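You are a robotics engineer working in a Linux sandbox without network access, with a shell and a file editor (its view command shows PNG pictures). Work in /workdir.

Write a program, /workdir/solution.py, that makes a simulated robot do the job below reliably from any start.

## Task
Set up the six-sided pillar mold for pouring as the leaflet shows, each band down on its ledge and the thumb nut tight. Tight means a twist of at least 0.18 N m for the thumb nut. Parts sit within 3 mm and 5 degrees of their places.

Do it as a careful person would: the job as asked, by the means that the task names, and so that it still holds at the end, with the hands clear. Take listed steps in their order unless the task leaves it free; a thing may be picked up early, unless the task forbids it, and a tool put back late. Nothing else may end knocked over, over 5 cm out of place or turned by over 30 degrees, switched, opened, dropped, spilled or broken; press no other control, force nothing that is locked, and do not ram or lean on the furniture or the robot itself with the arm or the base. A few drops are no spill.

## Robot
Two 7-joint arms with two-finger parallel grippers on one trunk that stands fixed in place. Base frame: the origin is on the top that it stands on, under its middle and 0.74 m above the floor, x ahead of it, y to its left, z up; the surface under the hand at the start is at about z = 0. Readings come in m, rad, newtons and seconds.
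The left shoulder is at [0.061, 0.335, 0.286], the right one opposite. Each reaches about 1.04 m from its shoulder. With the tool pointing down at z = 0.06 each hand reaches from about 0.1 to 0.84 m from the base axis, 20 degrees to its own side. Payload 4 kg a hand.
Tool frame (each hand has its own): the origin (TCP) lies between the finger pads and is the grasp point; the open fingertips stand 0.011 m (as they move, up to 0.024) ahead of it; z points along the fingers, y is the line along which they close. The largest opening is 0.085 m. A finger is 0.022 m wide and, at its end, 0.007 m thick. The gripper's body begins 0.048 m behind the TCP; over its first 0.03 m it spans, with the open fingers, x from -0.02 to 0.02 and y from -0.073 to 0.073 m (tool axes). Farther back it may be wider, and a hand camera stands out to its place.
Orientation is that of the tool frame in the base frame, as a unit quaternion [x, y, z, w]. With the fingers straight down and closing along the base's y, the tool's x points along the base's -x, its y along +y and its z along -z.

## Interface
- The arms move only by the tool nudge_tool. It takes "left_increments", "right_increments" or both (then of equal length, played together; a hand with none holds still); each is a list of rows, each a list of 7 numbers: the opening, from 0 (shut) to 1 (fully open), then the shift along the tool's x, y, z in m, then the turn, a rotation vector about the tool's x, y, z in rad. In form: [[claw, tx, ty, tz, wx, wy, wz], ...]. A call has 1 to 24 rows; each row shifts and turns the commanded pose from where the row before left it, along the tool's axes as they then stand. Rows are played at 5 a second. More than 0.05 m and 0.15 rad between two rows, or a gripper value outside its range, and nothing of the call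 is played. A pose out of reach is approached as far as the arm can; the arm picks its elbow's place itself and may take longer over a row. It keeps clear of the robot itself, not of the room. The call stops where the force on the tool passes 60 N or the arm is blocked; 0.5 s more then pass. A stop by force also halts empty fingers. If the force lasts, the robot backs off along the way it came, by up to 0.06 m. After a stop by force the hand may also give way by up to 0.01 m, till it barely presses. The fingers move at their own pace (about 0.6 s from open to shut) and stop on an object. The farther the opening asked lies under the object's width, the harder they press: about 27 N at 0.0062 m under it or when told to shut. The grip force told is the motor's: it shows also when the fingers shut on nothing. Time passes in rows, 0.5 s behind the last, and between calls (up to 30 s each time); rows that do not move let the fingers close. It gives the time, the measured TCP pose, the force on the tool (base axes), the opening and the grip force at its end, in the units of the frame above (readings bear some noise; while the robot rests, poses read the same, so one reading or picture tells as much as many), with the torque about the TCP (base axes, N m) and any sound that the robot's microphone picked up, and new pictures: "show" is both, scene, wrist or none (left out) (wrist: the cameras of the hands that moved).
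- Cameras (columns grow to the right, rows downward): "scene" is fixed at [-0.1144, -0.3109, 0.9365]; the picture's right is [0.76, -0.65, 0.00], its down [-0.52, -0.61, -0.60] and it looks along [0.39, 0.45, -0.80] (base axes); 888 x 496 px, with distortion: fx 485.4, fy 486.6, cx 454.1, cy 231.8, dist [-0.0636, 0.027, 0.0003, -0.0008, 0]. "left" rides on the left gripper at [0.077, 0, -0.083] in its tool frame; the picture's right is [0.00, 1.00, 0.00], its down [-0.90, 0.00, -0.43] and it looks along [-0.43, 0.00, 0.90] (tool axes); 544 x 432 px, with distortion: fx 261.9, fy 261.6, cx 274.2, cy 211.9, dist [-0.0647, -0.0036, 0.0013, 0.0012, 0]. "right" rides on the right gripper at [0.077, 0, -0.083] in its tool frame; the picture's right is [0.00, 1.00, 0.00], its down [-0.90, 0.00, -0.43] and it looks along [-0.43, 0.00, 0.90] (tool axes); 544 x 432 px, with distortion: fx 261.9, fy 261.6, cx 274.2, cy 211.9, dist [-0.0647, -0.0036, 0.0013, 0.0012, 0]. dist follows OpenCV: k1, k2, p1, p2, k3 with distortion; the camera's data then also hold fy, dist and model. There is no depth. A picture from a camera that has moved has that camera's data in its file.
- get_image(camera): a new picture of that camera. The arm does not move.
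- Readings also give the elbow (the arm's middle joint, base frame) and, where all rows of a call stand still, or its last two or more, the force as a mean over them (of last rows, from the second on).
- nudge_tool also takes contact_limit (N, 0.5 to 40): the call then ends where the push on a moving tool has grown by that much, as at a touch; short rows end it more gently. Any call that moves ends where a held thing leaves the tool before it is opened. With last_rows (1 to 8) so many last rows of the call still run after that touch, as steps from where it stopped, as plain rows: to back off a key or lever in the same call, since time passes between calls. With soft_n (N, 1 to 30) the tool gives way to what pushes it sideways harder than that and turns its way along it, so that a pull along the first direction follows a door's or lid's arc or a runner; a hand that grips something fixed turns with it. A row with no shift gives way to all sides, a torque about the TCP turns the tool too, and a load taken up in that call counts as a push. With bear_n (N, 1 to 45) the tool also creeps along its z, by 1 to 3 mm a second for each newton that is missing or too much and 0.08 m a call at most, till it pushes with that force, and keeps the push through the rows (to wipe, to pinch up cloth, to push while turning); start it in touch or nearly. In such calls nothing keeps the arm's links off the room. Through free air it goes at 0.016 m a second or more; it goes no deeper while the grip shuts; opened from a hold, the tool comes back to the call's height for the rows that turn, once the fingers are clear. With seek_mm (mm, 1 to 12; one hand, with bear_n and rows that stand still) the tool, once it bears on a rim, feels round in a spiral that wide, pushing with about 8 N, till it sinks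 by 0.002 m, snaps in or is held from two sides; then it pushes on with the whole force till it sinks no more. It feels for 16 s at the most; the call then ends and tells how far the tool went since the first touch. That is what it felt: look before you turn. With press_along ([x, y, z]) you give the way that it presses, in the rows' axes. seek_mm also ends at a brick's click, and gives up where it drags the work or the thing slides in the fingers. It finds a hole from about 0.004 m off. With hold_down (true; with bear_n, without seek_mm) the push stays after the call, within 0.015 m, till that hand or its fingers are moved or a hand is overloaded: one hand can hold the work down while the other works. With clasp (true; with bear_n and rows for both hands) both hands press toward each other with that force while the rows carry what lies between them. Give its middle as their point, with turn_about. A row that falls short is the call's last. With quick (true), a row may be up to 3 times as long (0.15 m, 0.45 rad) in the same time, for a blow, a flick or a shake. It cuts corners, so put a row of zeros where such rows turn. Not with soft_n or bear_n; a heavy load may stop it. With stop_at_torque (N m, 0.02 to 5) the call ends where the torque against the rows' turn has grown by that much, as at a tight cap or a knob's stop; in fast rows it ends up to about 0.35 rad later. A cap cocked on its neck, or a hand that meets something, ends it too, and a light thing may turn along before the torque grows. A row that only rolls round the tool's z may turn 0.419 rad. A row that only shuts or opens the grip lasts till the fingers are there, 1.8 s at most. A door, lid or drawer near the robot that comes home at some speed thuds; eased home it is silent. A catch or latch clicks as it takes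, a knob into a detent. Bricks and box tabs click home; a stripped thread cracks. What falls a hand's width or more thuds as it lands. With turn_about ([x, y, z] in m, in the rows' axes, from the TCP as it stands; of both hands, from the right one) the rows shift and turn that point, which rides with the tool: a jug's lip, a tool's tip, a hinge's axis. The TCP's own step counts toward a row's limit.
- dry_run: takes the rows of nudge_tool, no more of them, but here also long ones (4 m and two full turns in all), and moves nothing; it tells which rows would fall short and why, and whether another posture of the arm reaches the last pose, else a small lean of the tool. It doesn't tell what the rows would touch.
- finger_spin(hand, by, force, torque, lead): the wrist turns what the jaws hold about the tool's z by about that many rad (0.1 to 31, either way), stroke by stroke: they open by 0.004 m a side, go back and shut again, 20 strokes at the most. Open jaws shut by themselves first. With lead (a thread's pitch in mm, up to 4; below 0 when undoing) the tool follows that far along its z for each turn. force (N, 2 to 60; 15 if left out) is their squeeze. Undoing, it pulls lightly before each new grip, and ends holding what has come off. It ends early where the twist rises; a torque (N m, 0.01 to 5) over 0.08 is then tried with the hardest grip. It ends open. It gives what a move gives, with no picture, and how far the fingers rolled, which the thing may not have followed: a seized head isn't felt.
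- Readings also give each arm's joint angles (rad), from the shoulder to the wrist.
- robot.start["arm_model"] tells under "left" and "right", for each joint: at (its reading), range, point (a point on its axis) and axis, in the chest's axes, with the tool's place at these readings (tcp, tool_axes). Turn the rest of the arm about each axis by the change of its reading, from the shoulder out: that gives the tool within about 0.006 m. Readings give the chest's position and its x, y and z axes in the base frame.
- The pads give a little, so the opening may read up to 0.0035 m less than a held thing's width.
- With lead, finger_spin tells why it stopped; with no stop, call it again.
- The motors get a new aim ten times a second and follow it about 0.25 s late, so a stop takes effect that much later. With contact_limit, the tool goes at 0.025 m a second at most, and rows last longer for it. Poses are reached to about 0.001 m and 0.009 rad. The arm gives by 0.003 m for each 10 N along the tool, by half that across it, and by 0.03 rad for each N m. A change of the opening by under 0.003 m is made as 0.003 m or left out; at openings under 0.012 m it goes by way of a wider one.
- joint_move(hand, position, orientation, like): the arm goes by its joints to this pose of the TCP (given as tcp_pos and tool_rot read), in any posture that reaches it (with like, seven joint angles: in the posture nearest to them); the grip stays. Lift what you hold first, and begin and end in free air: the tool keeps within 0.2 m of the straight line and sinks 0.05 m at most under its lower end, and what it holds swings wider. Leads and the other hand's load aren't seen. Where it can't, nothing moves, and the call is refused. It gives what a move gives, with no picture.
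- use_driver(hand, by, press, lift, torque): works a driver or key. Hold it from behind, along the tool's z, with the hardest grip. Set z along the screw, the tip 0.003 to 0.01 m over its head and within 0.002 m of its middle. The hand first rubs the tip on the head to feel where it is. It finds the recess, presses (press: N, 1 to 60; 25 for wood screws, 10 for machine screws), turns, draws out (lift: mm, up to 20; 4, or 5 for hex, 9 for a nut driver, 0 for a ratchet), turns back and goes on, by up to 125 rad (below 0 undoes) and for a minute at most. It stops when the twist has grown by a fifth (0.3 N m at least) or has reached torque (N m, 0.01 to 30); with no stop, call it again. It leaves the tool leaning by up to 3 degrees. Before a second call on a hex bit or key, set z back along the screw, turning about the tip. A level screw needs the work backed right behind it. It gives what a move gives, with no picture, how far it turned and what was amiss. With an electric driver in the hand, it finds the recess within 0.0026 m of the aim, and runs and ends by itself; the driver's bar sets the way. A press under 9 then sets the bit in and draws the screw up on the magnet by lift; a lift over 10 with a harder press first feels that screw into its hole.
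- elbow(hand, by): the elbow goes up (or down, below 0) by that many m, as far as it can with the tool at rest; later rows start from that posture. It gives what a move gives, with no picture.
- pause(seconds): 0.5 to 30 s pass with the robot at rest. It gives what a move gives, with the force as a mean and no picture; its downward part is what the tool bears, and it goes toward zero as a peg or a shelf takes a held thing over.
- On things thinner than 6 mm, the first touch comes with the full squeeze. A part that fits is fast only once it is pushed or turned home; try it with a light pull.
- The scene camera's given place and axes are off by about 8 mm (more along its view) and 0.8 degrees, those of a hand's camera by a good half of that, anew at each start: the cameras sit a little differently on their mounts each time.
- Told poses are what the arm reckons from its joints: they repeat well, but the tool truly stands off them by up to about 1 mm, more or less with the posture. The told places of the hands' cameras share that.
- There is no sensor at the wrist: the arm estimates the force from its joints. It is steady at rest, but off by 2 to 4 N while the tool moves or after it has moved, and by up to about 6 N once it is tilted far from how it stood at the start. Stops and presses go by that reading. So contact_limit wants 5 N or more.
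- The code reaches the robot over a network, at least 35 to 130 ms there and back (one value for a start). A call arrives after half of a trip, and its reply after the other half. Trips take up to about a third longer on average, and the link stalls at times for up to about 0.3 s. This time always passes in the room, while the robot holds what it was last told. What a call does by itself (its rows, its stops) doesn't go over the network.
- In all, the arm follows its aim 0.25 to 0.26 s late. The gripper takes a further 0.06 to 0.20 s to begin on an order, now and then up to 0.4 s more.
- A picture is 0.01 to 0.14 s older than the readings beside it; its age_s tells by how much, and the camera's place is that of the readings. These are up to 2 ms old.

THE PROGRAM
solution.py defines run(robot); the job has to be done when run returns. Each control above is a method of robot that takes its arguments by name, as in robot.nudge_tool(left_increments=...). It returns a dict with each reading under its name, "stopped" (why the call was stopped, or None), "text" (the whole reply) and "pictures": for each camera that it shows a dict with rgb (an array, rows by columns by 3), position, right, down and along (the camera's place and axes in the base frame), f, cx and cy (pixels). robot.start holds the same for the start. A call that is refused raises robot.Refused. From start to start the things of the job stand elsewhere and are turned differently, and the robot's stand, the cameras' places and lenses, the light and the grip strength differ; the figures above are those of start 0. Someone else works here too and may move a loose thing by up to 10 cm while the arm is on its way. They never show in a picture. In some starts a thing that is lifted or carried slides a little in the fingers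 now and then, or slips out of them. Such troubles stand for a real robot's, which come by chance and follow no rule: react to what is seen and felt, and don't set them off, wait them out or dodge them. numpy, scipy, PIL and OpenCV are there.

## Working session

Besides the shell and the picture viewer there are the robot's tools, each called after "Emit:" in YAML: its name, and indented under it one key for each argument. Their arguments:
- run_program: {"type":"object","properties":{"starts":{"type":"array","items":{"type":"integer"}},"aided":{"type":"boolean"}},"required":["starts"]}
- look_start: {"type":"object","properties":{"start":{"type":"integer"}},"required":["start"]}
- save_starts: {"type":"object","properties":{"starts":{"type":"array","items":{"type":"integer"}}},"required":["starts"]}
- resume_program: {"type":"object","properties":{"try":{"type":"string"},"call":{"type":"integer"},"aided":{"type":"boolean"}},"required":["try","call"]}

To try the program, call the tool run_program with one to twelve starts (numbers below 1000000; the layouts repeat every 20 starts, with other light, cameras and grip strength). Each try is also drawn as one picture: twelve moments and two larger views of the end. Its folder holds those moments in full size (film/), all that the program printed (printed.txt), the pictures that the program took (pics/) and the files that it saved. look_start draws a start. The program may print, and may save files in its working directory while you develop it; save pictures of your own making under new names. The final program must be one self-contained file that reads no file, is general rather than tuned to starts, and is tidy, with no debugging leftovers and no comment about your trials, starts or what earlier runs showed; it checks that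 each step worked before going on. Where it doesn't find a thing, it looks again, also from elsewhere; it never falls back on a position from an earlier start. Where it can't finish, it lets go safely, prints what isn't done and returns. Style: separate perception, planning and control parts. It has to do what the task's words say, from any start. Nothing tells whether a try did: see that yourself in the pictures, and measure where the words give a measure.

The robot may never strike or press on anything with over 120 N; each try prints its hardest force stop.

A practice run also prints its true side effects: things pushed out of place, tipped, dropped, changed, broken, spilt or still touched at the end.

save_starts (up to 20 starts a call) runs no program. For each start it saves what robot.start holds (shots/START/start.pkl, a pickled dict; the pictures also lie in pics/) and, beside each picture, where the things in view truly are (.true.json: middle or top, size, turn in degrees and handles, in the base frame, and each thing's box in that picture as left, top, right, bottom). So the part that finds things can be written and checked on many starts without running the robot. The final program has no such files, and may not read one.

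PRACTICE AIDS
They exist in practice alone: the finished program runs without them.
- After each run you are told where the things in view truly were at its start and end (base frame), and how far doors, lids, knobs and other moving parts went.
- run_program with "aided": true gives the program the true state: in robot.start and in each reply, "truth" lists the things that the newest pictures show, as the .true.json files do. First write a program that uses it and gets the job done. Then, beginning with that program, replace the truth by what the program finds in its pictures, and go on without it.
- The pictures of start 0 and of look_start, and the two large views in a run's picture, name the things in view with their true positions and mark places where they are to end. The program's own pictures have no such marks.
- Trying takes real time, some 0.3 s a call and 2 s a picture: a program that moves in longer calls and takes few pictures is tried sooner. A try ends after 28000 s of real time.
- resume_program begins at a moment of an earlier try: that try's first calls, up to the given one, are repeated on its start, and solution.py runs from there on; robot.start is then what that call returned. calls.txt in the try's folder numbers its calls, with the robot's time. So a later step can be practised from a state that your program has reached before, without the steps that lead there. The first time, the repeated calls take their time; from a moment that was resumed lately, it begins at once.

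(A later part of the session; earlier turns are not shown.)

```bash
cd /workdir; wc -l src/*.py; cat mk.sh; cat src/00_head.py src/10_geom.py
```

```text
   18 src/00_head.py
  239 src/10_geom.py
  226 src/20_models.py
  351 src/30_perception.py
  250 src/35_scene.py
  431 src/40_planning.py
  583 src/50_control.py
 2098 total
#!/bin/sh
cd /workdir; cat src/*.py > solution.py; [ "$1" = final ] || cat dev/cfg.py dev/tail.py >> solution.py; python -m pyflakes solution.py 2>/dev/null; python -c "import ast;ast.parse(open('solution.py').read())"; wc -l solution.py
"""Assembles the six-sided pillar mold as its leaflet shows.

Order: wick pin into the foot, seal over the pin, both halves, wide band, narrow band,
centering cap, thumb nut. Sections: geometry, models, perception, planning, control.
Lengths are in metres, poses are 4x4 matrices in the base frame unless named otherwise.
"""
import copy
import itertools
from contextlib import contextmanager, suppress
from dataclasses import dataclass, field, replace
from functools import cached_property, lru_cache

import cv2
import numpy as np
from scipy import ndimage
from scipy.spatial import ConvexHull
from scipy.spatial.transform import Rotation

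# ======================================================================================
# Geometry
# ======================================================================================

UP = np.array([0.0, 0.0, 1.0])
SIXTH = np.pi / 3
MM = 0.001
DEG = np.pi / 180
FINGERS_DOWN = np.diag([1.0, -1.0, -1.0, 1.0])


def norm(v):
    return np.linalg.norm(v, axis=-1)


def dot(a, b):
    return np.sum(a * b, axis=-1)


def unit(v):
    return v / np.maximum(norm(v), 1e-12)[..., None]


def cost_of(option):
    return option[0]


def wrap(angle, period=2 * np.pi):
    return (angle + period / 2) % period - period / 2


def pose(position=(0, 0, 0), rotvec=(0, 0, 0)):
    T = np.eye(4)
    T[:3, :3] = cv2.Rodrigues(np.asarray(rotvec, float))[0]
    T[:3, 3] = position
    return T


def placed(position, axes):
    return pose(position, Rotation.from_matrix(np.transpose(axes)).as_rotvec())


def shift(x=0.0, y=0.0, z=0.0):
    return pose((x, y, z))


def turn(yaw):
    return pose(rotvec=(0, 0, yaw))


def tool_pose(position, yaw, tilt=0.0, roll=0.0):
    """Yaw is the camera's side of the hand; tilt leans the hand to that side."""
    return pose(position) @ turn(yaw) @ pose(rotvec=(roll, 0, 0)) @ pose(rotvec=(0, tilt, 0)) @ FINGERS_DOWN


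def tool_angles(T):
    """The (yaw, tilt, roll) of tool_pose."""
    yaw, roll, tilt = Rotation.from_matrix((T @ FINGERS_DOWN)[:3, :3]).as_euler("ZXY")
    return np.array([yaw, tilt, roll])


def inverse(T):
    inv = np.eye(4)
    inv[:3, :3] = T[:3, :3].T
    inv[:3, 3] = -T[:3, :3].T @ T[:3, 3]
    return inv


def apply(T, points):
    """Moves points by a pose, or by each of a stack of poses."""
    return np.asarray(points) @ np.swapaxes(T[..., :3, :3], -1, -2) + (T[:, None, :3, 3] if T.ndim == 3 else T[:3, 3])


def rotvec_of(R):
    return Rotation.from_matrix(R[:3, :3]).as_rotvec()


def yaw_of(T):
    return np.arctan2(T[1, 0] - T[0, 1], T[0, 0] + T[1, 1])


def lean_of(T):
    return np.arccos(np.clip(T[2, 2], -1, 1))


def gap(A, B):
    """Distance and angle between two poses."""
    return norm(A[:3, 3] - B[:3, 3]), norm(rotvec_of(A[:3, :3].T @ B[:3, :3]))


def blend(A, B, t):
    T = A @ pose(rotvec=t * rotvec_of(A[:3, :3].T @ B[:3, :3]))
    T[:3, 3] = (1 - t) * A[:3, 3] + t * B[:3, 3]
    return T


def line(A, B, step=0.04, turn_step=0.13):
    """Evenly spaced poses from just after A up to B."""
    distance, angle = gap(A, B)
    count = max(1, int(np.ceil(max(distance / step, angle / turn_step))))
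    return [blend(A, B, (i + 1) / count) for i in range(count)]


class Solid:
    """A faceted shape: triangles that hide things, and edges that show in pictures.

    An edge is a row of (start, end, normal of one face, normal of the other). Sharp edges
    show whenever one of their faces does; smooth ones only as outline.
    """

    def __init__(self, triangles=(), edges=(), smooth=()):
        self.triangles = np.reshape(triangles, (-1, 3, 3))
        self.edges = np.reshape(edges, (-1, 4, 3))
        self.smooth = np.asarray(smooth, bool)

    @property
    def middle(self):
        return (self.triangles.min(axis=(0, 1)) + self.triangles.max(axis=(0, 1))) / 2

    @property
    def size(self):
        return norm(np.ptp(self.triangles, axis=(0, 1)))

    @cached_property
    def corners(self):
        points = self.triangles.reshape(-1, 3)
        return points[ConvexHull(points).vertices]

    def __add__(self, other):
        return Solid(np.concatenate([self.triangles, other.triangles]),
                     np.concatenate([self.edges, other.edges]),
                     np.concatenate([self.smooth, other.smooth]))

    def moved(self, T):
        edges = np.concatenate([apply(T, self.edges[:, :2]), self.edges[:, 2:] @ T[:3, :3].T], 1)
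        return Solid(apply(T, self.triangles), edges, self.smooth)

    def sample(self, spacing):
        """Points along the edges, and the edge of each."""
        counts = np.ceil(norm(self.edges[:, 1] - self.edges[:, 0]) / spacing).astype(int)
        index = np.repeat(np.arange(len(counts)), counts)
        along = (np.arange(len(index)) - (np.cumsum(counts) - counts)[index] + 0.5) / counts[index]
        start, end = self.edges[index, 0], self.edges[index, 1]
        return start + along[:, None] * (end - start), index

    def lying(self, down):
        """The pose, over the origin, in which it lies on the face of its hull that looks about this way."""
        faces = ConvexHull(self.corners).equations
        depths = -(faces[:, :3] @ self.middle + faces[:, 3])
        face = np.argmax(faces[:, :3] @ down / depths)
        normal = faces[face, :3]
        axis = np.cross(normal, -UP) if abs(normal[2]) < 0.999 else np.array([1.0, 0.0, 0.0])
        return pose((0, 0, depths[face]), unit(axis) * np.arccos(np.clip(-normal[2], -1, 1))) @ shift(*-self.middle)

    def plain(self):
        """The same shape as a mere occluder."""
        return Solid(self.triangles)


def loft(profile_mm, sides=6, count=None):
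    """Sweeps a closed (apothem, height) profile round z, clockwise seen with the axis at left."""
    profile = np.array(profile_mm, float) * MM
    count = count or sides
    angles = 2 * np.pi / sides * np.arange(count + 1)
    stretch = 1 / np.cos(np.pi / sides) if sides <= 8 else 1.0
    ring = [np.stack([r * stretch * np.cos(angles), r * stretch * np.sin(angles), np.full(count + 1, z)], 1)
            for r, z in profile]

    def normal(i, k):
        dr, dz = profile[(i + 1) % len(profile)] - profile[i % len(profile)]
        a = 2 * np.pi / sides * (k + 0.5)
        return unit([-dz * np.cos(a), -dz * np.sin(a), dr])

    triangles, edges, smooth = [], [], []
    for i, (r, z) in enumerate(profile):
        j = (i + 1) % len(profile)
        if r == 0 and profile[j, 0] == 0:
            continue
        for k in range(count):
            if r > 0:
                triangles.append([ring[i][k], ring[j][k], ring[i][k + 1]])
                edges.append([ring[i][k], ring[i][k + 1], normal(i - 1, k), normal(i, k)])
                smooth.append(False)
            if profile[j, 0] > 0:
                triangles.append([ring[j][k], ring[j][k + 1], ring[i][k + 1]])
        for k in range(count + (count < sides)):
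            faces = [normal(i, k - 1), normal(i, k)]
            if count < sides and k in (0, count):
                faces[k > 0] = np.array([0.0, -1.0, 0.0])
            elif z == profile[j, 1]:
                continue
            edges.append([ring[i][k], ring[j][k], *faces])
            smooth.append(sides > 8)
    return Solid(triangles, edges, smooth)


def slab(low, high):
    """A box between two corners."""
    low, high = np.array(low, float), np.array(high, float)
    cube = loft([(0, 500), (500, 500), (500, -500), (0, -500)], 4).moved(turn(np.pi / 4))
    cube.triangles = cube.triangles * (high - low) + (high + low) / 2
    cube.edges[:, :2] = cube.edges[:, :2] * (high - low) + (high + low) / 2
    return cube


@dataclass
class Block:
    """An obstacle: a rectangle grown by a radius, between two heights along its own z."""

    T: np.ndarray
    half_x: float
    half_y: float
    radius: float
    low: float
    high: float

    def moved(self, T):
        return Block(T @ self.T, self.half_x, self.half_y, self.radius, self.low, self.high)

    def distance(self, points):
        local = (points - self.T[:3, 3]) @ self.T[:3, :3]
        x, y = np.abs(local[..., 0]) - self.half_x, np.abs(local[..., 1]) - self.half_y
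        side = np.hypot(np.maximum(x, 0), np.maximum(y, 0)) + np.minimum(np.maximum(x, y), 0) - self.radius
        end = np.maximum(self.low - local[..., 2], local[..., 2] - self.high)
        return np.hypot(np.maximum(side, 0), np.maximum(end, 0)) + np.minimum(np.maximum(side, end), 0)


def post(radius, high, low=0.0, x=0.0, y=0.0):
    return Block(shift(x, y), 0.0, 0.0, radius, low, high)


def rod(start, end, radius):
    """A block round the line between two points."""
    line = np.asarray(end) - start
    length = norm(line)
    aim = unit(np.cross(UP, line)) * np.arccos(line[2] / length)
    return Block(pose(start, aim), 0.0, 0.0, radius, -radius, length + radius)
```

```bash
cd /workdir; cat src/20_models.py src/30_perception.py
```

```text
# ======================================================================================
# Models of the parts and of the robot
# ======================================================================================


OPEN = 0.085
SIDE = np.array([0.0, 1.0, 0.0])


@dataclass(eq=False)
class Hold:
    """Where the pads take a part, in its frame. Only a true hold is exact enough for putting it in."""

    point: np.ndarray
    closing: np.ndarray
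    width: float
    true: bool = True
    squeeze: float = OPEN   # how far under the width the fingers are sent

    @property
    def grip_opening(self):
        return max(0.0, self.width - self.squeeze)

    @property
    def least_opening(self):
        """The fingers are empty if they read less."""
        return max(0.4 * self.width, self.width - 0.009, self.grip_opening + 0.0007)

    @property
    def let_go_opening(self):
        return min(OPEN, 1.2 * self.width + 0.01)


@dataclass(eq=False)
class Kind:
    """A kind of thing. Its frame lies under its axis; a corner of its hexagon points along x."""

    name: str
    solid: Solid
    blocks: list
    tints: list                 # colours beside the table's: log of red/green, blue/green, brightness
    clarity: float              # the share of its outline that has to show in a picture
    period: float = SIXTH       # the turn about z that leaves it looking the same
    downs: tuple = (SIDE, UP)   # what may face the table once it has fallen
    holds: list = field(default_factory=list)
    most_tilt: float = 25 * DEG     # of the hand that puts it in
    seat: float = 0.0           # height of its underside in the finished mold,
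    entry: float = 0.0          # where it first meets the mold,
    release: float = 0.0        # and where the hand lets go of it
    push: float = 12.0          # the force at which lowering it ends
    slack: float = 0.005        # how far over the release height that may be
    tolerance: float = 0.0025   # how far over its seat the cameras may then see it

    @cached_property
    def rests(self):
        """The ways in which it stays on a table, upright first."""
        return [np.eye(4)] + [self.solid.lying(down) for down in self.downs]

    @property
    def twins(self):
        """The turns that leave it looking the same."""
        return [turn(yaw) for yaw in np.arange(0, 6.2, self.period or SIXTH / 2)]


def level(angle):
    return np.array([np.cos(angle), np.sin(angle), 0.0])


def across_flats(height, width, count=3):
    return [Hold(height * UP, level(SIXTH / 2 + np.pi / count * k), width) for k in range(count)]


def across_corners(height, width, count=3):
    return [Hold(height * UP, level(SIXTH * k), width / np.cos(SIXTH / 2), true=False) for k in range(count)]


def on_wall(side, along=0.0):
    """The hold near the top of a half's middle wall (side 0) or of a side wall."""
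    normal = level(np.pi / 2 + side * SIXTH)
    return Hold(0.0224 * normal + along * np.cross(UP, normal) + 0.101 * UP, normal, 0.003, true=not side)


def across_seam(height, width):
    """The hold on both edges of a half."""
    return Hold(np.array([0.0, 0.003, height]), level(0.0), width, true=False)


def band(outer):
    """A band; it is the same either way up."""
    inner = outer - 3.2
    return loft([(inner, 14.5), (inner + 0.8, 16), (outer, 16), (outer, 0), (inner + 0.8, 0), (inner, 1.5)])


METAL = [(-0.07, 0.15, 0.15), (0.0, -0.03, -0.30)]     # as it mirrors the ceiling, and the table
LEAFLET_SLOPE = pose((0, -0.0965, 0.0), (np.arctan2(0.265, 0.193), 0, 0))

LEAFLET = Kind(
    "leaflet", slab((-0.21, 0, -0.001), (0.21, 0.327, 0.001)).moved(LEAFLET_SLOPE),
    [Block(LEAFLET_SLOPE @ shift(0, 0.164), 0.213, 0.166, 0.0, -0.06, 0.004),
     Block(shift(0, 0.03), 0.21, 0.07, 0.0, 0.0, 0.05),
     Block(shift(0, 0.63), 2.0, 0.5, 0.0, 0.0, 0.14),
     Block(shift(0, 0.75), 2.0, 0.5, 0.0, 0.0, 0.36)],
    tints=[(-0.06, 0.15, 0.28)], clarity=0.15, period=2 * np.pi)
FOOT = Kind(
    "foot", loft([(0, 14), (24.4, 14), (24.4, 26), (26.3, 30), (31.2, 30), (31.2, 13), (62, 13), (62, 0), (0, 0)]),
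    [post(0.072, 0.014), post(0.036, 0.030)],
    tints=[(-0.20, 0.23, -0.30)], clarity=0.30)
PIN = Kind(
    "wick pin",
    loft([(0, 3), (23.7, 3), (23.7, 0), (0, 0)]) + loft([(0, 128), (1.5, 128), (2.5, 126), (2.5, 3), (0, 3)], 24),
    [post(0.0274, 0.003), post(0.003, 0.128)],
    tints=METAL, clarity=0.30, downs=(SIDE,),
    holds=across_flats(0.090, 0.005, 6) + [Hold(0.05 * UP, level(SIXTH * k), 0.005, true=False) for k in range(3)],
    seat=0.014, entry=0.030, release=0.014)
SEAL = Kind(
    "seal",
    loft([(0, 24), (20.7, 24), (20.7, 3), (23.8, 3), (23.8, 0), (0, 0)]) + loft([(0, 24), (2.8, 24), (2.8, 0), (0, 0)], 24),
    [post(0.0274, 0.003), post(0.0238, 0.024)],
    tints=[(0.62, -0.06, -0.52)], clarity=0.38,
    holds=[replace(hold, squeeze=0.0052) for hold in across_flats(0.014, 0.0412) + across_corners(0.0145, 0.0412)],
    seat=0.017, entry=0.142, release=0.133, push=25.0)
HALF = Kind(
    "mold half",
    loft([(21.1, 110), (22.9, 110), (24.1, 106.7), (24.1, 76), (26.3, 76), (26.3, 22), (29, 22), (29, 14), (24.1, 14),
          (24.1, 0), (21.1, 0)], 6, 3),
    [Block(turn(k * SIXTH) @ shift(0, 0.0224 + grow), 0.0138, 0.0015 + grow, 0.0, 0.0, top)
     for k in (-1, 0, 1) for grow, top in ((0.0, 0.110), (0.0023, 0.022))],
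    tints=METAL, clarity=0.17, period=2 * np.pi,
    downs=(SIDE, -SIDE, level(SIXTH / 2), level(np.pi - SIXTH / 2), UP),
    holds=[on_wall(0), on_wall(1, 0.004), on_wall(-1, -0.004), across_seam(0.095, 0.0552), across_seam(0.062, 0.0598)],
    most_tilt=4 * DEG, seat=0.020, entry=0.041, release=0.020, slack=0.0045, tolerance=0.0045)
WIDE_BAND = Kind(
    "wide band", band(29.85), [post(0.034, 0.016)],
    tints=[(-0.36, 0.55, -0.62)], clarity=0.42, downs=(SIDE,),
    holds=across_flats(0.0095, 0.059) + across_corners(0.008, 0.059),
    seat=0.042, entry=0.130, release=0.080)
NARROW_BAND = Kind(
    "narrow band", band(27.9), [post(0.032, 0.016)],
    tints=[(0.46, -0.62, -0.51)], clarity=0.42, downs=(SIDE,),
    holds=across_flats(0.0095, 0.0552) + across_corners(0.008, 0.0552),
    seat=0.096, entry=0.130, release=0.096)
CAP = Kind(
    "centering cap",
    loft([(19.1, 15), (28.3, 15), (28.3, 0), (25.8, 0), (24.5, 10.3), (19.1, 10.3)])
    + loft([(2.9, 15), (8.6, 15), (8.6, 6), (2.9, 6)], 24),
    [post(0.0324, 0.015)],
    tints=[(-0.05, 0.14, -0.74)], clarity=0.30,
    holds=across_flats(0.009, 0.056) + across_corners(0.0075, 0.056),
    seat=0.1195, entry=0.142, release=0.1195)
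NUT = Kind(
    "thumb nut", loft([(0, 20), (13.3, 20), (14, 19.3), (14, 8), (7, 8), (7, 0), (2.6, 0), (2.6, 12), (0, 12)], 24),
    [post(0.014, 0.020)],
    tints=[(0.12, -0.52, -0.05)], clarity=0.40, period=0.0, downs=(SIDE, SIDE - UP, UP),
    holds=across_flats(0.0135, 0.028, 6),
    most_tilt=4 * DEG, seat=0.135, entry=0.142, release=0.140, slack=0.0015)

ORDER = [PIN, SEAL, HALF, HALF, WIDE_BAND, NARROW_BAND, CAP, NUT]


@dataclass(eq=False)
class Thing:
    kind: Kind
    T: np.ndarray
    hold: Hold = None       # if it is held; T is then in the frame of the tool,
    origin: object = None   # and this is the same part where it lay before

    @property
    def held(self):
        return self.hold is not None

    @property
    def middle(self):
        return apply(self.T, self.kind.solid.middle)

    @property
    def top(self):
        return apply(self.T, self.kind.solid.triangles)[..., 2].max()

    @property
    def blocks(self):
        return [block.moved(self.T) for block in self.kind.blocks]


PAD_HALF_WIDTH = 0.011
PAD_DEPTH = 0.008       # a hold's point lies this far behind the fingertips
CAMERA_MOUNT = pose((0.077, 0, -0.083), (0, -np.arctan2(0.43, 0.9028), 0)) @ turn(np.pi / 2)
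MAST = [post(0.050, 0.10), Block(shift(-0.03), 0.102, 0.027, 0.0, 0.085, 0.13),
        Block(shift(-0.08), 0.08, 0.0, 0.022, 0.1, 1.0)]


def fingertip(opening):
    """How far the fingertips stand ahead of the TCP; they swing forward as they close."""
    return np.sqrt(0.0571 ** 2 - (opening / 2 - 0.0049) ** 2) - 0.032


def hand_solid(opening):
    """What of the hand may hide things from its own camera, in the tool frame."""
    y, tip = opening / 2, fingertip(opening)
    link = np.arctan2(y + 0.0077 - 0.0132, tip - 0.0445 + 0.0775)
    finger = (slab((-0.012, y - 0.0005, tip - 0.040), (0.012, y + 0.009, tip + 0.001))
              + slab((-0.014, y + 0.004, tip - 0.040), (0.014, y + 0.016, tip - 0.010))
              + slab((-0.015, y + 0.004, tip - 0.060), (0.015, y + 0.034, tip - 0.036))
              + slab((-0.021, -0.009, 0), (0.021, 0.009, 0.066)).moved(pose((0, 0.0132, -0.0775), (-link, 0, 0)))
              + slab((-0.015, y + 0.02, -0.10), (0.015, 0.074, tip - 0.058)))
    return (finger + finger.moved(turn(np.pi)) + slab((-0.023, -0.04, -0.10), (0.023, 0.04, -0.048))).plain()


@lru_cache(64)
def hand_balls(opening):
    """Balls (x, y, z, radius) that fill the pads, and those that fill the rest of the hand."""
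    y, tip = opening / 2, fingertip(opening)
    pad = [(x, y + 0.004, tip - back, 0.004) for x in (-0.0075, 0, 0.0075) for back in (0.0035, 0.010, 0.018)]
    links = [(x, y + 0.007, tip - back, 0.007) for x in (-0.006, 0.006) for back in (0.020, 0.032)]
    elbow = np.array([y + 0.023, tip - 0.050])
    for t in (0, 0.33, 0.67, 1):
        links.append((0, *((1 - t) * elbow + t * np.array([0.058, -0.080])), 0.013))
        knuckle = (1 - t) * np.array([y + 0.0077, tip - 0.0445]) + t * np.array([0.0132, -0.0775])
        links += [(x, *knuckle, 0.007) for x in (-0.013, 0.013)]
    body = [(x, y, -0.057, 0.009) for x in (-0.011, 0, 0.011) for y in (-0.012, 0, 0.012)]
    body += [(0, 0, -0.092, 0.037), (0, 0, -0.12, 0.042), (0.082, 0, -0.095, 0.030), (0.052, 0, -0.11, 0.022)]
    body += [(-0.058, y, -0.17, 0.024) for y in (-0.026, 0, 0.026)]
    body += [(0, 0, -back, 0.049) for back in (0.16, 0.2, 0.24, 0.28)]
    mirror = np.array([1, -1, 1, 1])
    return np.concatenate([pad, pad * mirror]), np.concatenate([links, links * mirror, body])




# ======================================================================================
# Perception
# ======================================================================================

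OPPONENT = np.array([[1, 1, 1], [1, -1, 0], [1, 1, -2]], np.float32).T
SAMPLE_PX = 3.0


def gradients(channels):
    soft = cv2.GaussianBlur(channels, (0, 0), 0.7)
    return cv2.Sobel(soft, -1, 1, 0) / 8, cv2.Sobel(soft, -1, 0, 1) / 8


def edge_field(channels):
    """For each pixel, the doubled angle of its edge as a vector that saturates at length 1."""
    gx, gy = gradients(channels)
    total = np.ones((1, 3), np.float32)
    xx, xy, yy = (cv2.transform(product, total) for product in (gx * gx, gx * gy, gy * gy))
    return cv2.merge([xx - yy, 2 * xy]) / (xx + yy + 30)[..., None]


def doubled(tangent):
    """The vector that edge_field holds on a clear edge along this direction."""
    x, y = np.moveaxis(unit(tangent), -1, 0)
    return np.stack([y * y - x * x, -2 * x * y], -1)


def read(image, pixels, interpolation=cv2.INTER_LINEAR):
    return cv2.remap(image, pixels.astype(np.float32), None, interpolation)


def hidden(points, triangles):
    """Which points lie behind a triangle, seen from the origin."""
    a, b, c = np.moveaxis(triangles, 1, 0)
    normal = np.cross(b - a, c - a)
    facing = dot(normal, a) < 0
    a, b, c, normal = a[facing], b[facing], c[facing], normal[facing]
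    within = np.all([points @ np.cross(p, q).T <= 0 for p, q in ((a, b), (b, c), (c, a))], axis=0)
    depth = dot(normal, a) / np.minimum(points @ normal.T, -1e-18)
    return np.any(within & (depth < 1 - 0.4 * MM / norm(points)[:, None]), axis=1)


def showing(solid, points, index, hiders=()):
    """Which edge points of a solid show from the origin."""
    facing = dot(solid.edges[index, 2:], points[:, None]) < 0
    shows = np.where(solid.smooth[index], facing[:, 0] != facing[:, 1], facing.any(axis=1))
    shows[shows] = ~hidden(points[shows], np.concatenate([solid.triangles, *hiders]))
    return shows


@dataclass(eq=False)
class Mount:
    """Where a camera truly sits on its hand."""

    T: np.ndarray = field(default_factory=CAMERA_MOUNT.copy)


class Picture:
    """A picture of a hand's camera. T is the tool's pose when it was taken."""

    def __init__(self, data, tool, mount, opening, load=None):
        self.T = self.told = tool
        self.mount, self.hand, self.load = mount, hand_solid(opening), load
        self.focal = np.array([data["f"], data.get("fy", data["f"])])
        self.centre = np.array([data["cx"], data["cy"]])
        self.distortion = data.get("dist", np.zeros(5))
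        self.rgb = data["rgb"].astype(np.float32)
        self.size = np.array(self.rgb.shape[1::-1])
        channels = self.rgb @ OPPONENT
        grain = np.median(np.hypot(*gradients(channels))[:self.size[1] // 2], axis=(0, 1))
        self.channels = channels / np.maximum(grain, 0.2)
        self.edges = edge_field(self.channels)
        self.known = np.zeros(self.rgb.shape[:2], np.uint8)     # where edges are wiped out

    def without(self, things):
        """The same picture with the edges of these things wiped out."""
        bare = copy.copy(self)
        bare.known = self.mask(self.hiders(thing for thing in things if thing.kind is LEAFLET))
        for s in (Sighting(self, thing, things) for thing in things):
            for x, y in np.round(s.pixels(s.frame())[0]).astype(int):
                cv2.circle(bare.known, (x, y), 2, 1, -1)
        bare.edges = self.edges * (1 - bare.known[..., None])
        return bare

    def blurred(self, width):
        """The same picture with edges that are felt from farther off."""
        soft = copy.copy(self)
        soft.edges = cv2.GaussianBlur(self.edges, (0, 0), width)
        return soft

    def to_camera(self, held=False):
        """From the base frame, or for a held thing from the tool frame, to the camera's."""
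        return inverse(self.mount.T if held else self.T @ self.mount.T)

    def project(self, points):
        k1, k2, p1, p2 = self.distortion[:4]
        depth = np.maximum(points[..., 2], 1e-4)
        x, y = np.clip(points[..., 0] / depth, -4, 4), np.clip(points[..., 1] / depth, -4, 4)
        r2 = np.minimum(x * x + y * y, 3.0)
        radial = 1 + k1 * r2 + k2 * r2 * r2
        return np.stack([x * radial + 2 * p1 * x * y + p2 * (r2 + 2 * x * x),
                         y * radial + p1 * (r2 + 2 * y * y) + 2 * p2 * x * y], -1) * self.focal + self.centre

    def frames(self, pixels):
        return np.all((pixels > 4) & (pixels < self.size - 5), axis=-1)

    def triangles(self, thing):
        return apply(self.to_camera(thing.held) @ thing.T, thing.kind.solid.triangles)

    def hiders(self, things=(), but=None):
        """The triangles of things, of the hand and of its load, in the camera's frame."""
        shapes = [self.triangles(thing) for thing in [*things, self.load] if thing not in (None, but)]
        return shapes + [apply(self.to_camera(True), self.hand.triangles)]

    def mask(self, shapes):
        mask = np.zeros(self.rgb.shape[:2], np.uint8)
        triangles = np.concatenate(shapes)
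        for corners in self.project(triangles[triangles[..., 2].max(axis=1) > 0.02]):
            cv2.fillConvexPoly(mask, np.round(corners * 16).astype(np.int32), 1, shift=4)
        return mask

    def paleness(self):
        """For each pixel, 1 where it is clearly less yellow than the table and -1 where it is not."""
        light, _, yellow = cv2.split(cv2.blur(self.rgb, (3, 3)) @ OPPONENT)
        yellow /= light + 12
        return np.clip((np.percentile(yellow[:self.size[1] // 2], 70) - yellow - 0.07) / 0.03, -1, 1).astype(np.float32)

    def tint(self, thing, others):
        """A thing's colour beside that of the table round it, or None if it hardly shows."""
        def grown(mask, width):
            return cv2.dilate(mask, np.ones((width, width), np.uint8))

        inside = self.mask([self.triangles(thing)])
        table = grown(inside | self.mask(self.hiders(others)), 7) == 0
        beside = table & (grown(inside, 31) > 0)
        if beside.sum() < 300:
            beside = table & (grown(inside, 121) > 0)
        pixels = [self.rgb[inside > self.mask(self.hiders())], self.rgb[beside]]
        if min(map(len, pixels)) < 60:
            return None
        red, green, blue = np.subtract(*[np.log(np.median(p, axis=0) + 4) for p in pixels])
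        return np.array([red - green, blue - green, green])


class Sighting:
    """The edges of one thing that one picture should show."""

    def __init__(self, picture, thing, others=()):
        self.picture, self.thing = picture, thing
        solid, C = thing.kind.solid, self.frame()
        spacing = SAMPLE_PX * max(norm(apply(C, solid.middle)), 0.08) / picture.focal[0]
        points, index = solid.sample(spacing)
        framed = picture.frames(picture.project(apply(C, points)))
        points, index = points[framed], index[framed]
        shows = showing(solid.moved(C), apply(C, points), index, picture.hiders(others, thing))
        lines = solid.edges[index[shows], 1] - solid.edges[index[shows], 0]
        self.points, self.steps = points[shows], lines / np.ceil(norm(lines) / spacing)[:, None]
        self.weights = np.minimum(norm(self.pixels(C)[1]) / SAMPLE_PX, 1)

    def frame(self):
        return self.picture.to_camera(self.thing.held) @ self.thing.T

    def pixels(self, frames):
        """Where the points fall in the picture, and which way their edges run."""
        at = self.picture.project(apply(frames, self.points))
        return at, self.picture.project(apply(frames, self.points + self.steps)) - at

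    def support(self, poses):
        """For each pose of the thing, how much of its outline falls on edges of the picture."""
        at, tangent = self.pixels(self.picture.to_camera(self.thing.held) @ poses)
        return dot(read(self.picture.edges, at), doubled(tangent)) @ self.weights

    def match(self, radius):
        """Normals, distances along them to the nearest clear edges, and the trust in each."""
        at, tangent = self.pixels(self.frame())
        along = unit(tangent)
        normal = along[:, ::-1] * (-1, 1)
        reach = np.arange(-radius - 1, radius + 1.01, 0.5)
        rays = at[:, None] + reach[:, None] * normal[:, None]
        profile = np.mean([read(self.picture.channels, rays + aside * along[:, None], cv2.INTER_CUBIC)
                           for aside in (-1.5, -0.5, 0.5, 1.5)], axis=0)
        slope = norm(profile[:, 2:] - profile[:, :-2])
        before, here, after = slope[:, :-2], slope[:, 1:-1], slope[:, 2:]
        merit = (here > before) * (here >= after) * np.sqrt(here) * np.exp(-1.4 * (reach[2:-2] / radius) ** 2)
        best = np.arange(len(at)), merit.argmax(axis=1)
        before, here, after = before[best], here[best], after[best]
        miss = reach[2:-2][best[1]] + 0.25 * (before - after) / np.minimum(before - 2 * here + after, -1e-6)
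        trust = (merit[best] > 0) * here ** 2 / (here ** 2 + 100) * self.weights
        return normal, np.where(trust > 0, miss, 0), trust


def sight(pictures, thing, others=()):
    return [s for s in (Sighting(picture, thing, others) for picture in pictures) if s.weights.sum() > 8]


def agreement(sightings, poses=None):
    """How well the pictures bear a thing out at its pose, or at each of these, from 0 to 1."""
    if poses is None:
        return agreement(sightings, sightings[0].thing.T[None])[0] if sightings else 0.0
    return sum(s.support(poses) for s in sightings) / (20 + sum(s.weights.sum() for s in sightings))


def evidence(sightings):
    """Grows with each piece of outline that shows, and shrinks with each that should show but does not."""
    return (agreement(sightings) - 0.2) * sum(s.weights.sum() for s in sightings)


class Freedom:
    """Lets a fit shift and turn its owner's pose about a pivot, by about the spread (mm, degrees)."""

    def __init__(self, owner, spread, pivot=None, prior=None):
        self.owner = owner
        self.spread = np.maximum(spread, 1e-3) * np.repeat([MM, DEG], 3)
        self.prior = owner.T if prior is None else prior
        self.pivot = shift(*self.prior[:3, 3]) if pivot is None else pivot

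    def offset(self):
        D = inverse(self.pivot) @ self.owner.T @ inverse(self.prior) @ self.pivot
        return np.concatenate([D[:3, 3], rotvec_of(D)])

    def posed(self, offsets):
        D = np.tile(np.eye(4), (len(offsets), 1, 1))
        D[:, :3, :3], D[:, :3, 3] = Rotation.from_rotvec(offsets[:, 3:]).as_matrix(), offsets[:, :3]
        return self.pivot @ D @ (inverse(self.pivot) @ self.prior)

    def sweep(self, sightings, steps, counts):
        """Moves the owner to the best pose on a grid of offsets."""
        if sightings:
            axes = [step * np.arange(-count, count + 1) for step, count in zip(steps, counts)]
            grid = np.array(list(itertools.product(*axes))) * np.repeat([MM, DEG], 3)
            poses = self.posed(self.offset() + grid)
            scores = np.concatenate([agreement(sightings, poses[i:i + 1000]) for i in range(0, len(poses), 1000)])
            self.owner.T = poses[np.argmax(scores)]

    def climb(self, sightings, draws):
        """Moves the owner to the best of many poses, scattered by the spread, that are not sunk into the table."""
        if sightings:
            poses = self.posed(self.offset() + np.pad(draws, ((1, 0), (0, 0))) * self.spread)
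            poses[:, 2, 3] -= np.minimum(apply(poses, self.owner.kind.solid.corners)[..., 2].min(axis=1), 0)
            self.owner.T = poses[np.argmax(agreement(sightings, poses))]


def wobble(picture):
    """The freedom of a picture's pose, which the arm knows only so well."""
    return Freedom(picture, (0.5, 0.5, 0.4, 0.08, 0.08, 0.08), picture.told, picture.told)


def refine(sightings, freedoms, radii=(2.5, 2, 1.5, 1.5)):
    """Moves the free poses until the outlines lie on the pictures' edges (Gauss-Newton)."""
    slots = {id(freedom.owner): i for i, freedom in enumerate(freedoms)}
    stiffness = 1 / np.concatenate([freedom.spread for freedom in freedoms]) ** 2
    for radius in radii:
        offsets = np.concatenate([freedom.offset() for freedom in freedoms])
        H, pull = np.diag(stiffness), -stiffness * offsets
        for s in sightings:
            picture, held = s.picture, s.thing.held
            normal, miss, trust = s.match(radius)
            trust = trust / (1 + (miss / (0.35 * radius)) ** 2) ** 2 / 0.6 ** 2
            X = apply(s.frame(), s.points)
            slope = np.stack([dot(picture.project(X + 1e-5 * axis) - picture.project(X), normal) / 1e-5
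                              for axis in np.eye(3)], 1)
            links = [(s.thing, held, 1), (picture.mount, True, -1)] + [(picture, False, -1)] * (not held)
            J, columns = [], []
            for owner, on_tool, sign in links:
                if id(owner) in slots:
                    i = slots[id(owner)]
                    F = picture.to_camera(on_tool) @ freedoms[i].pivot @ shift(*offsets[6 * i:6 * i + 3])
                    local = sign * slope @ F[:3, :3]
                    J += [local, np.cross(apply(inverse(F), X), local)]
                    columns += range(6 * i, 6 * i + 6)
            J = np.concatenate(J, 1)
            H[np.ix_(columns, columns)] += J.T @ (J * trust[:, None])
            pull[columns] += J.T @ (trust * miss)
        offsets += np.linalg.solve(H, pull)
        for freedom, offset in zip(freedoms, offsets.reshape(-1, 1, 6)):
            freedom.owner.T = freedom.posed(offset)[0]


class TopView:
    """Several pictures laid over each other on level planes: their edges and their paleness.

    A level edge of a thing falls on one line in all pictures only on the plane of its height.
    """

    def __init__(self, pictures, area, cell, hiders=()):
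        self.pictures, self.cell = pictures, cell
        self.grid = np.stack(np.meshgrid(*[np.arange(low, high, cell) for low, high in zip(*area)]), -1)
        self.layers, self.images = {}, []
        for picture in pictures:
            clear = cv2.erode(1 - picture.mask(picture.hiders(hiders)), np.ones((7, 7), np.uint8), borderValue=0)
            clear &= 1 - picture.known
            pixel = (picture.T @ picture.mount.T)[2, 3] / picture.focal[0]
            blur = 0.3 * cell / pixel
            self.images.append((cv2.GaussianBlur(picture.channels, (0, 0), blur),
                                cv2.GaussianBlur(picture.paleness(), (0, 0), blur), clear.astype(np.float32)))

    def layer(self, level):
        if level not in self.layers:
            points = np.pad(self.grid, ((0, 0), (0, 0), (0, 1)), constant_values=2 * self.cell * level)
            total, count = 0.0, 0.5
            for picture, images in zip(self.pictures, self.images):
                pixels = picture.project(apply(picture.to_camera(), points).astype(np.float32))
                channels, paleness, clear = (read(image, pixels) for image in images)
                seen = (clear[..., None] > 0.99).astype(np.float32)
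                total, count = total + seen * cv2.merge([edge_field(channels), paleness]), count + seen
            self.layers[level] = cv2.split(total / count)
        return self.layers[level]

    def peaks(self, points, wanted, period, count):
        """The best places for a pattern: points, and for each yaw what the layers should hold at them."""
        levels = np.round(points[:, 2] / (2 * self.cell)).astype(int)
        radius = int(norm(points[:, :2]).max() / self.cell) + 2
        best, best_yaw = np.full(self.grid.shape[:2], -np.inf), np.zeros(self.grid.shape[:2])
        for yaw in np.linspace(0, period, int(period * radius / 2) + 1, endpoint=False):
            cells = np.round(apply(turn(yaw), points)[:, :2] / self.cell).astype(int) + radius
            score = 0.0
            for level, (channel, values) in itertools.product(set(levels), wanted(yaw).items()):
                kernel = np.zeros((2 * radius + 1,) * 2, np.float32)
                np.add.at(kernel, tuple(cells[levels == level].T[::-1]), values[levels == level])
                score += cv2.filter2D(self.layer(level)[channel], -1, kernel, borderType=cv2.BORDER_CONSTANT)
            best_yaw[score > best] = yaw
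            best = np.maximum(best, score)
        peaks = np.argwhere((best == ndimage.maximum_filter(best, 7)) & (best > 0))
        peaks = peaks[np.argsort(-best[tuple(peaks.T)])[:count]]
        return [shift(*self.grid[row, column]) @ turn(best_yaw[row, column]) for row, column in peaks]

    def places_of(self, kind, rest, count):
        """The likeliest poses of a kind that stands or lies on the table as rest says."""
        solid = kind.solid.moved(rest)
        points, index = solid.sample(self.cell)
        lines = unit(solid.edges[index, 1] - solid.edges[index, 0])
        eyes = [turn(a) @ shift(0.18, 0, -0.42) for a in np.arange(8) * np.pi / 4]
        weights = np.mean([showing(solid.moved(E), apply(E, points), index) for E in eyes], axis=0)
        level = (weights > 0) & (np.abs(lines[:, 2]) < 0.3)

        def wanted(yaw):
            return dict(enumerate(doubled(apply(turn(yaw), lines[level])[:, :2]).T * weights[level]))

        period = kind.period if abs(rest[2, 2]) > 0.99 else 2 * np.pi
        return [T @ rest for T in self.peaks(points[level], wanted, period, count)]

    def places_of_leaflet(self, count):
        """The likeliest poses of a pale slope with bare table before it and beside it."""
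        face = np.array(list(itertools.product(np.linspace(-0.2, 0.2, 21), np.linspace(0.01, 0.2, 8), [0])))
        beside = np.array(list(itertools.product((-0.24, -0.22, 0.22, 0.24), np.linspace(0, 0.1, 8), [0])))
        before = np.array(list(itertools.product(np.linspace(-0.2, 0.2, 21), (-0.11, -0.13), [0])))
        points = np.concatenate([apply(LEAFLET_SLOPE, face), apply(LEAFLET_SLOPE, beside), before])
        signs = np.where(np.arange(len(points)) < len(face), 1.0, -2.0)
        return self.peaks(points, lambda yaw: {2: signs}, 2 * np.pi, count)
```

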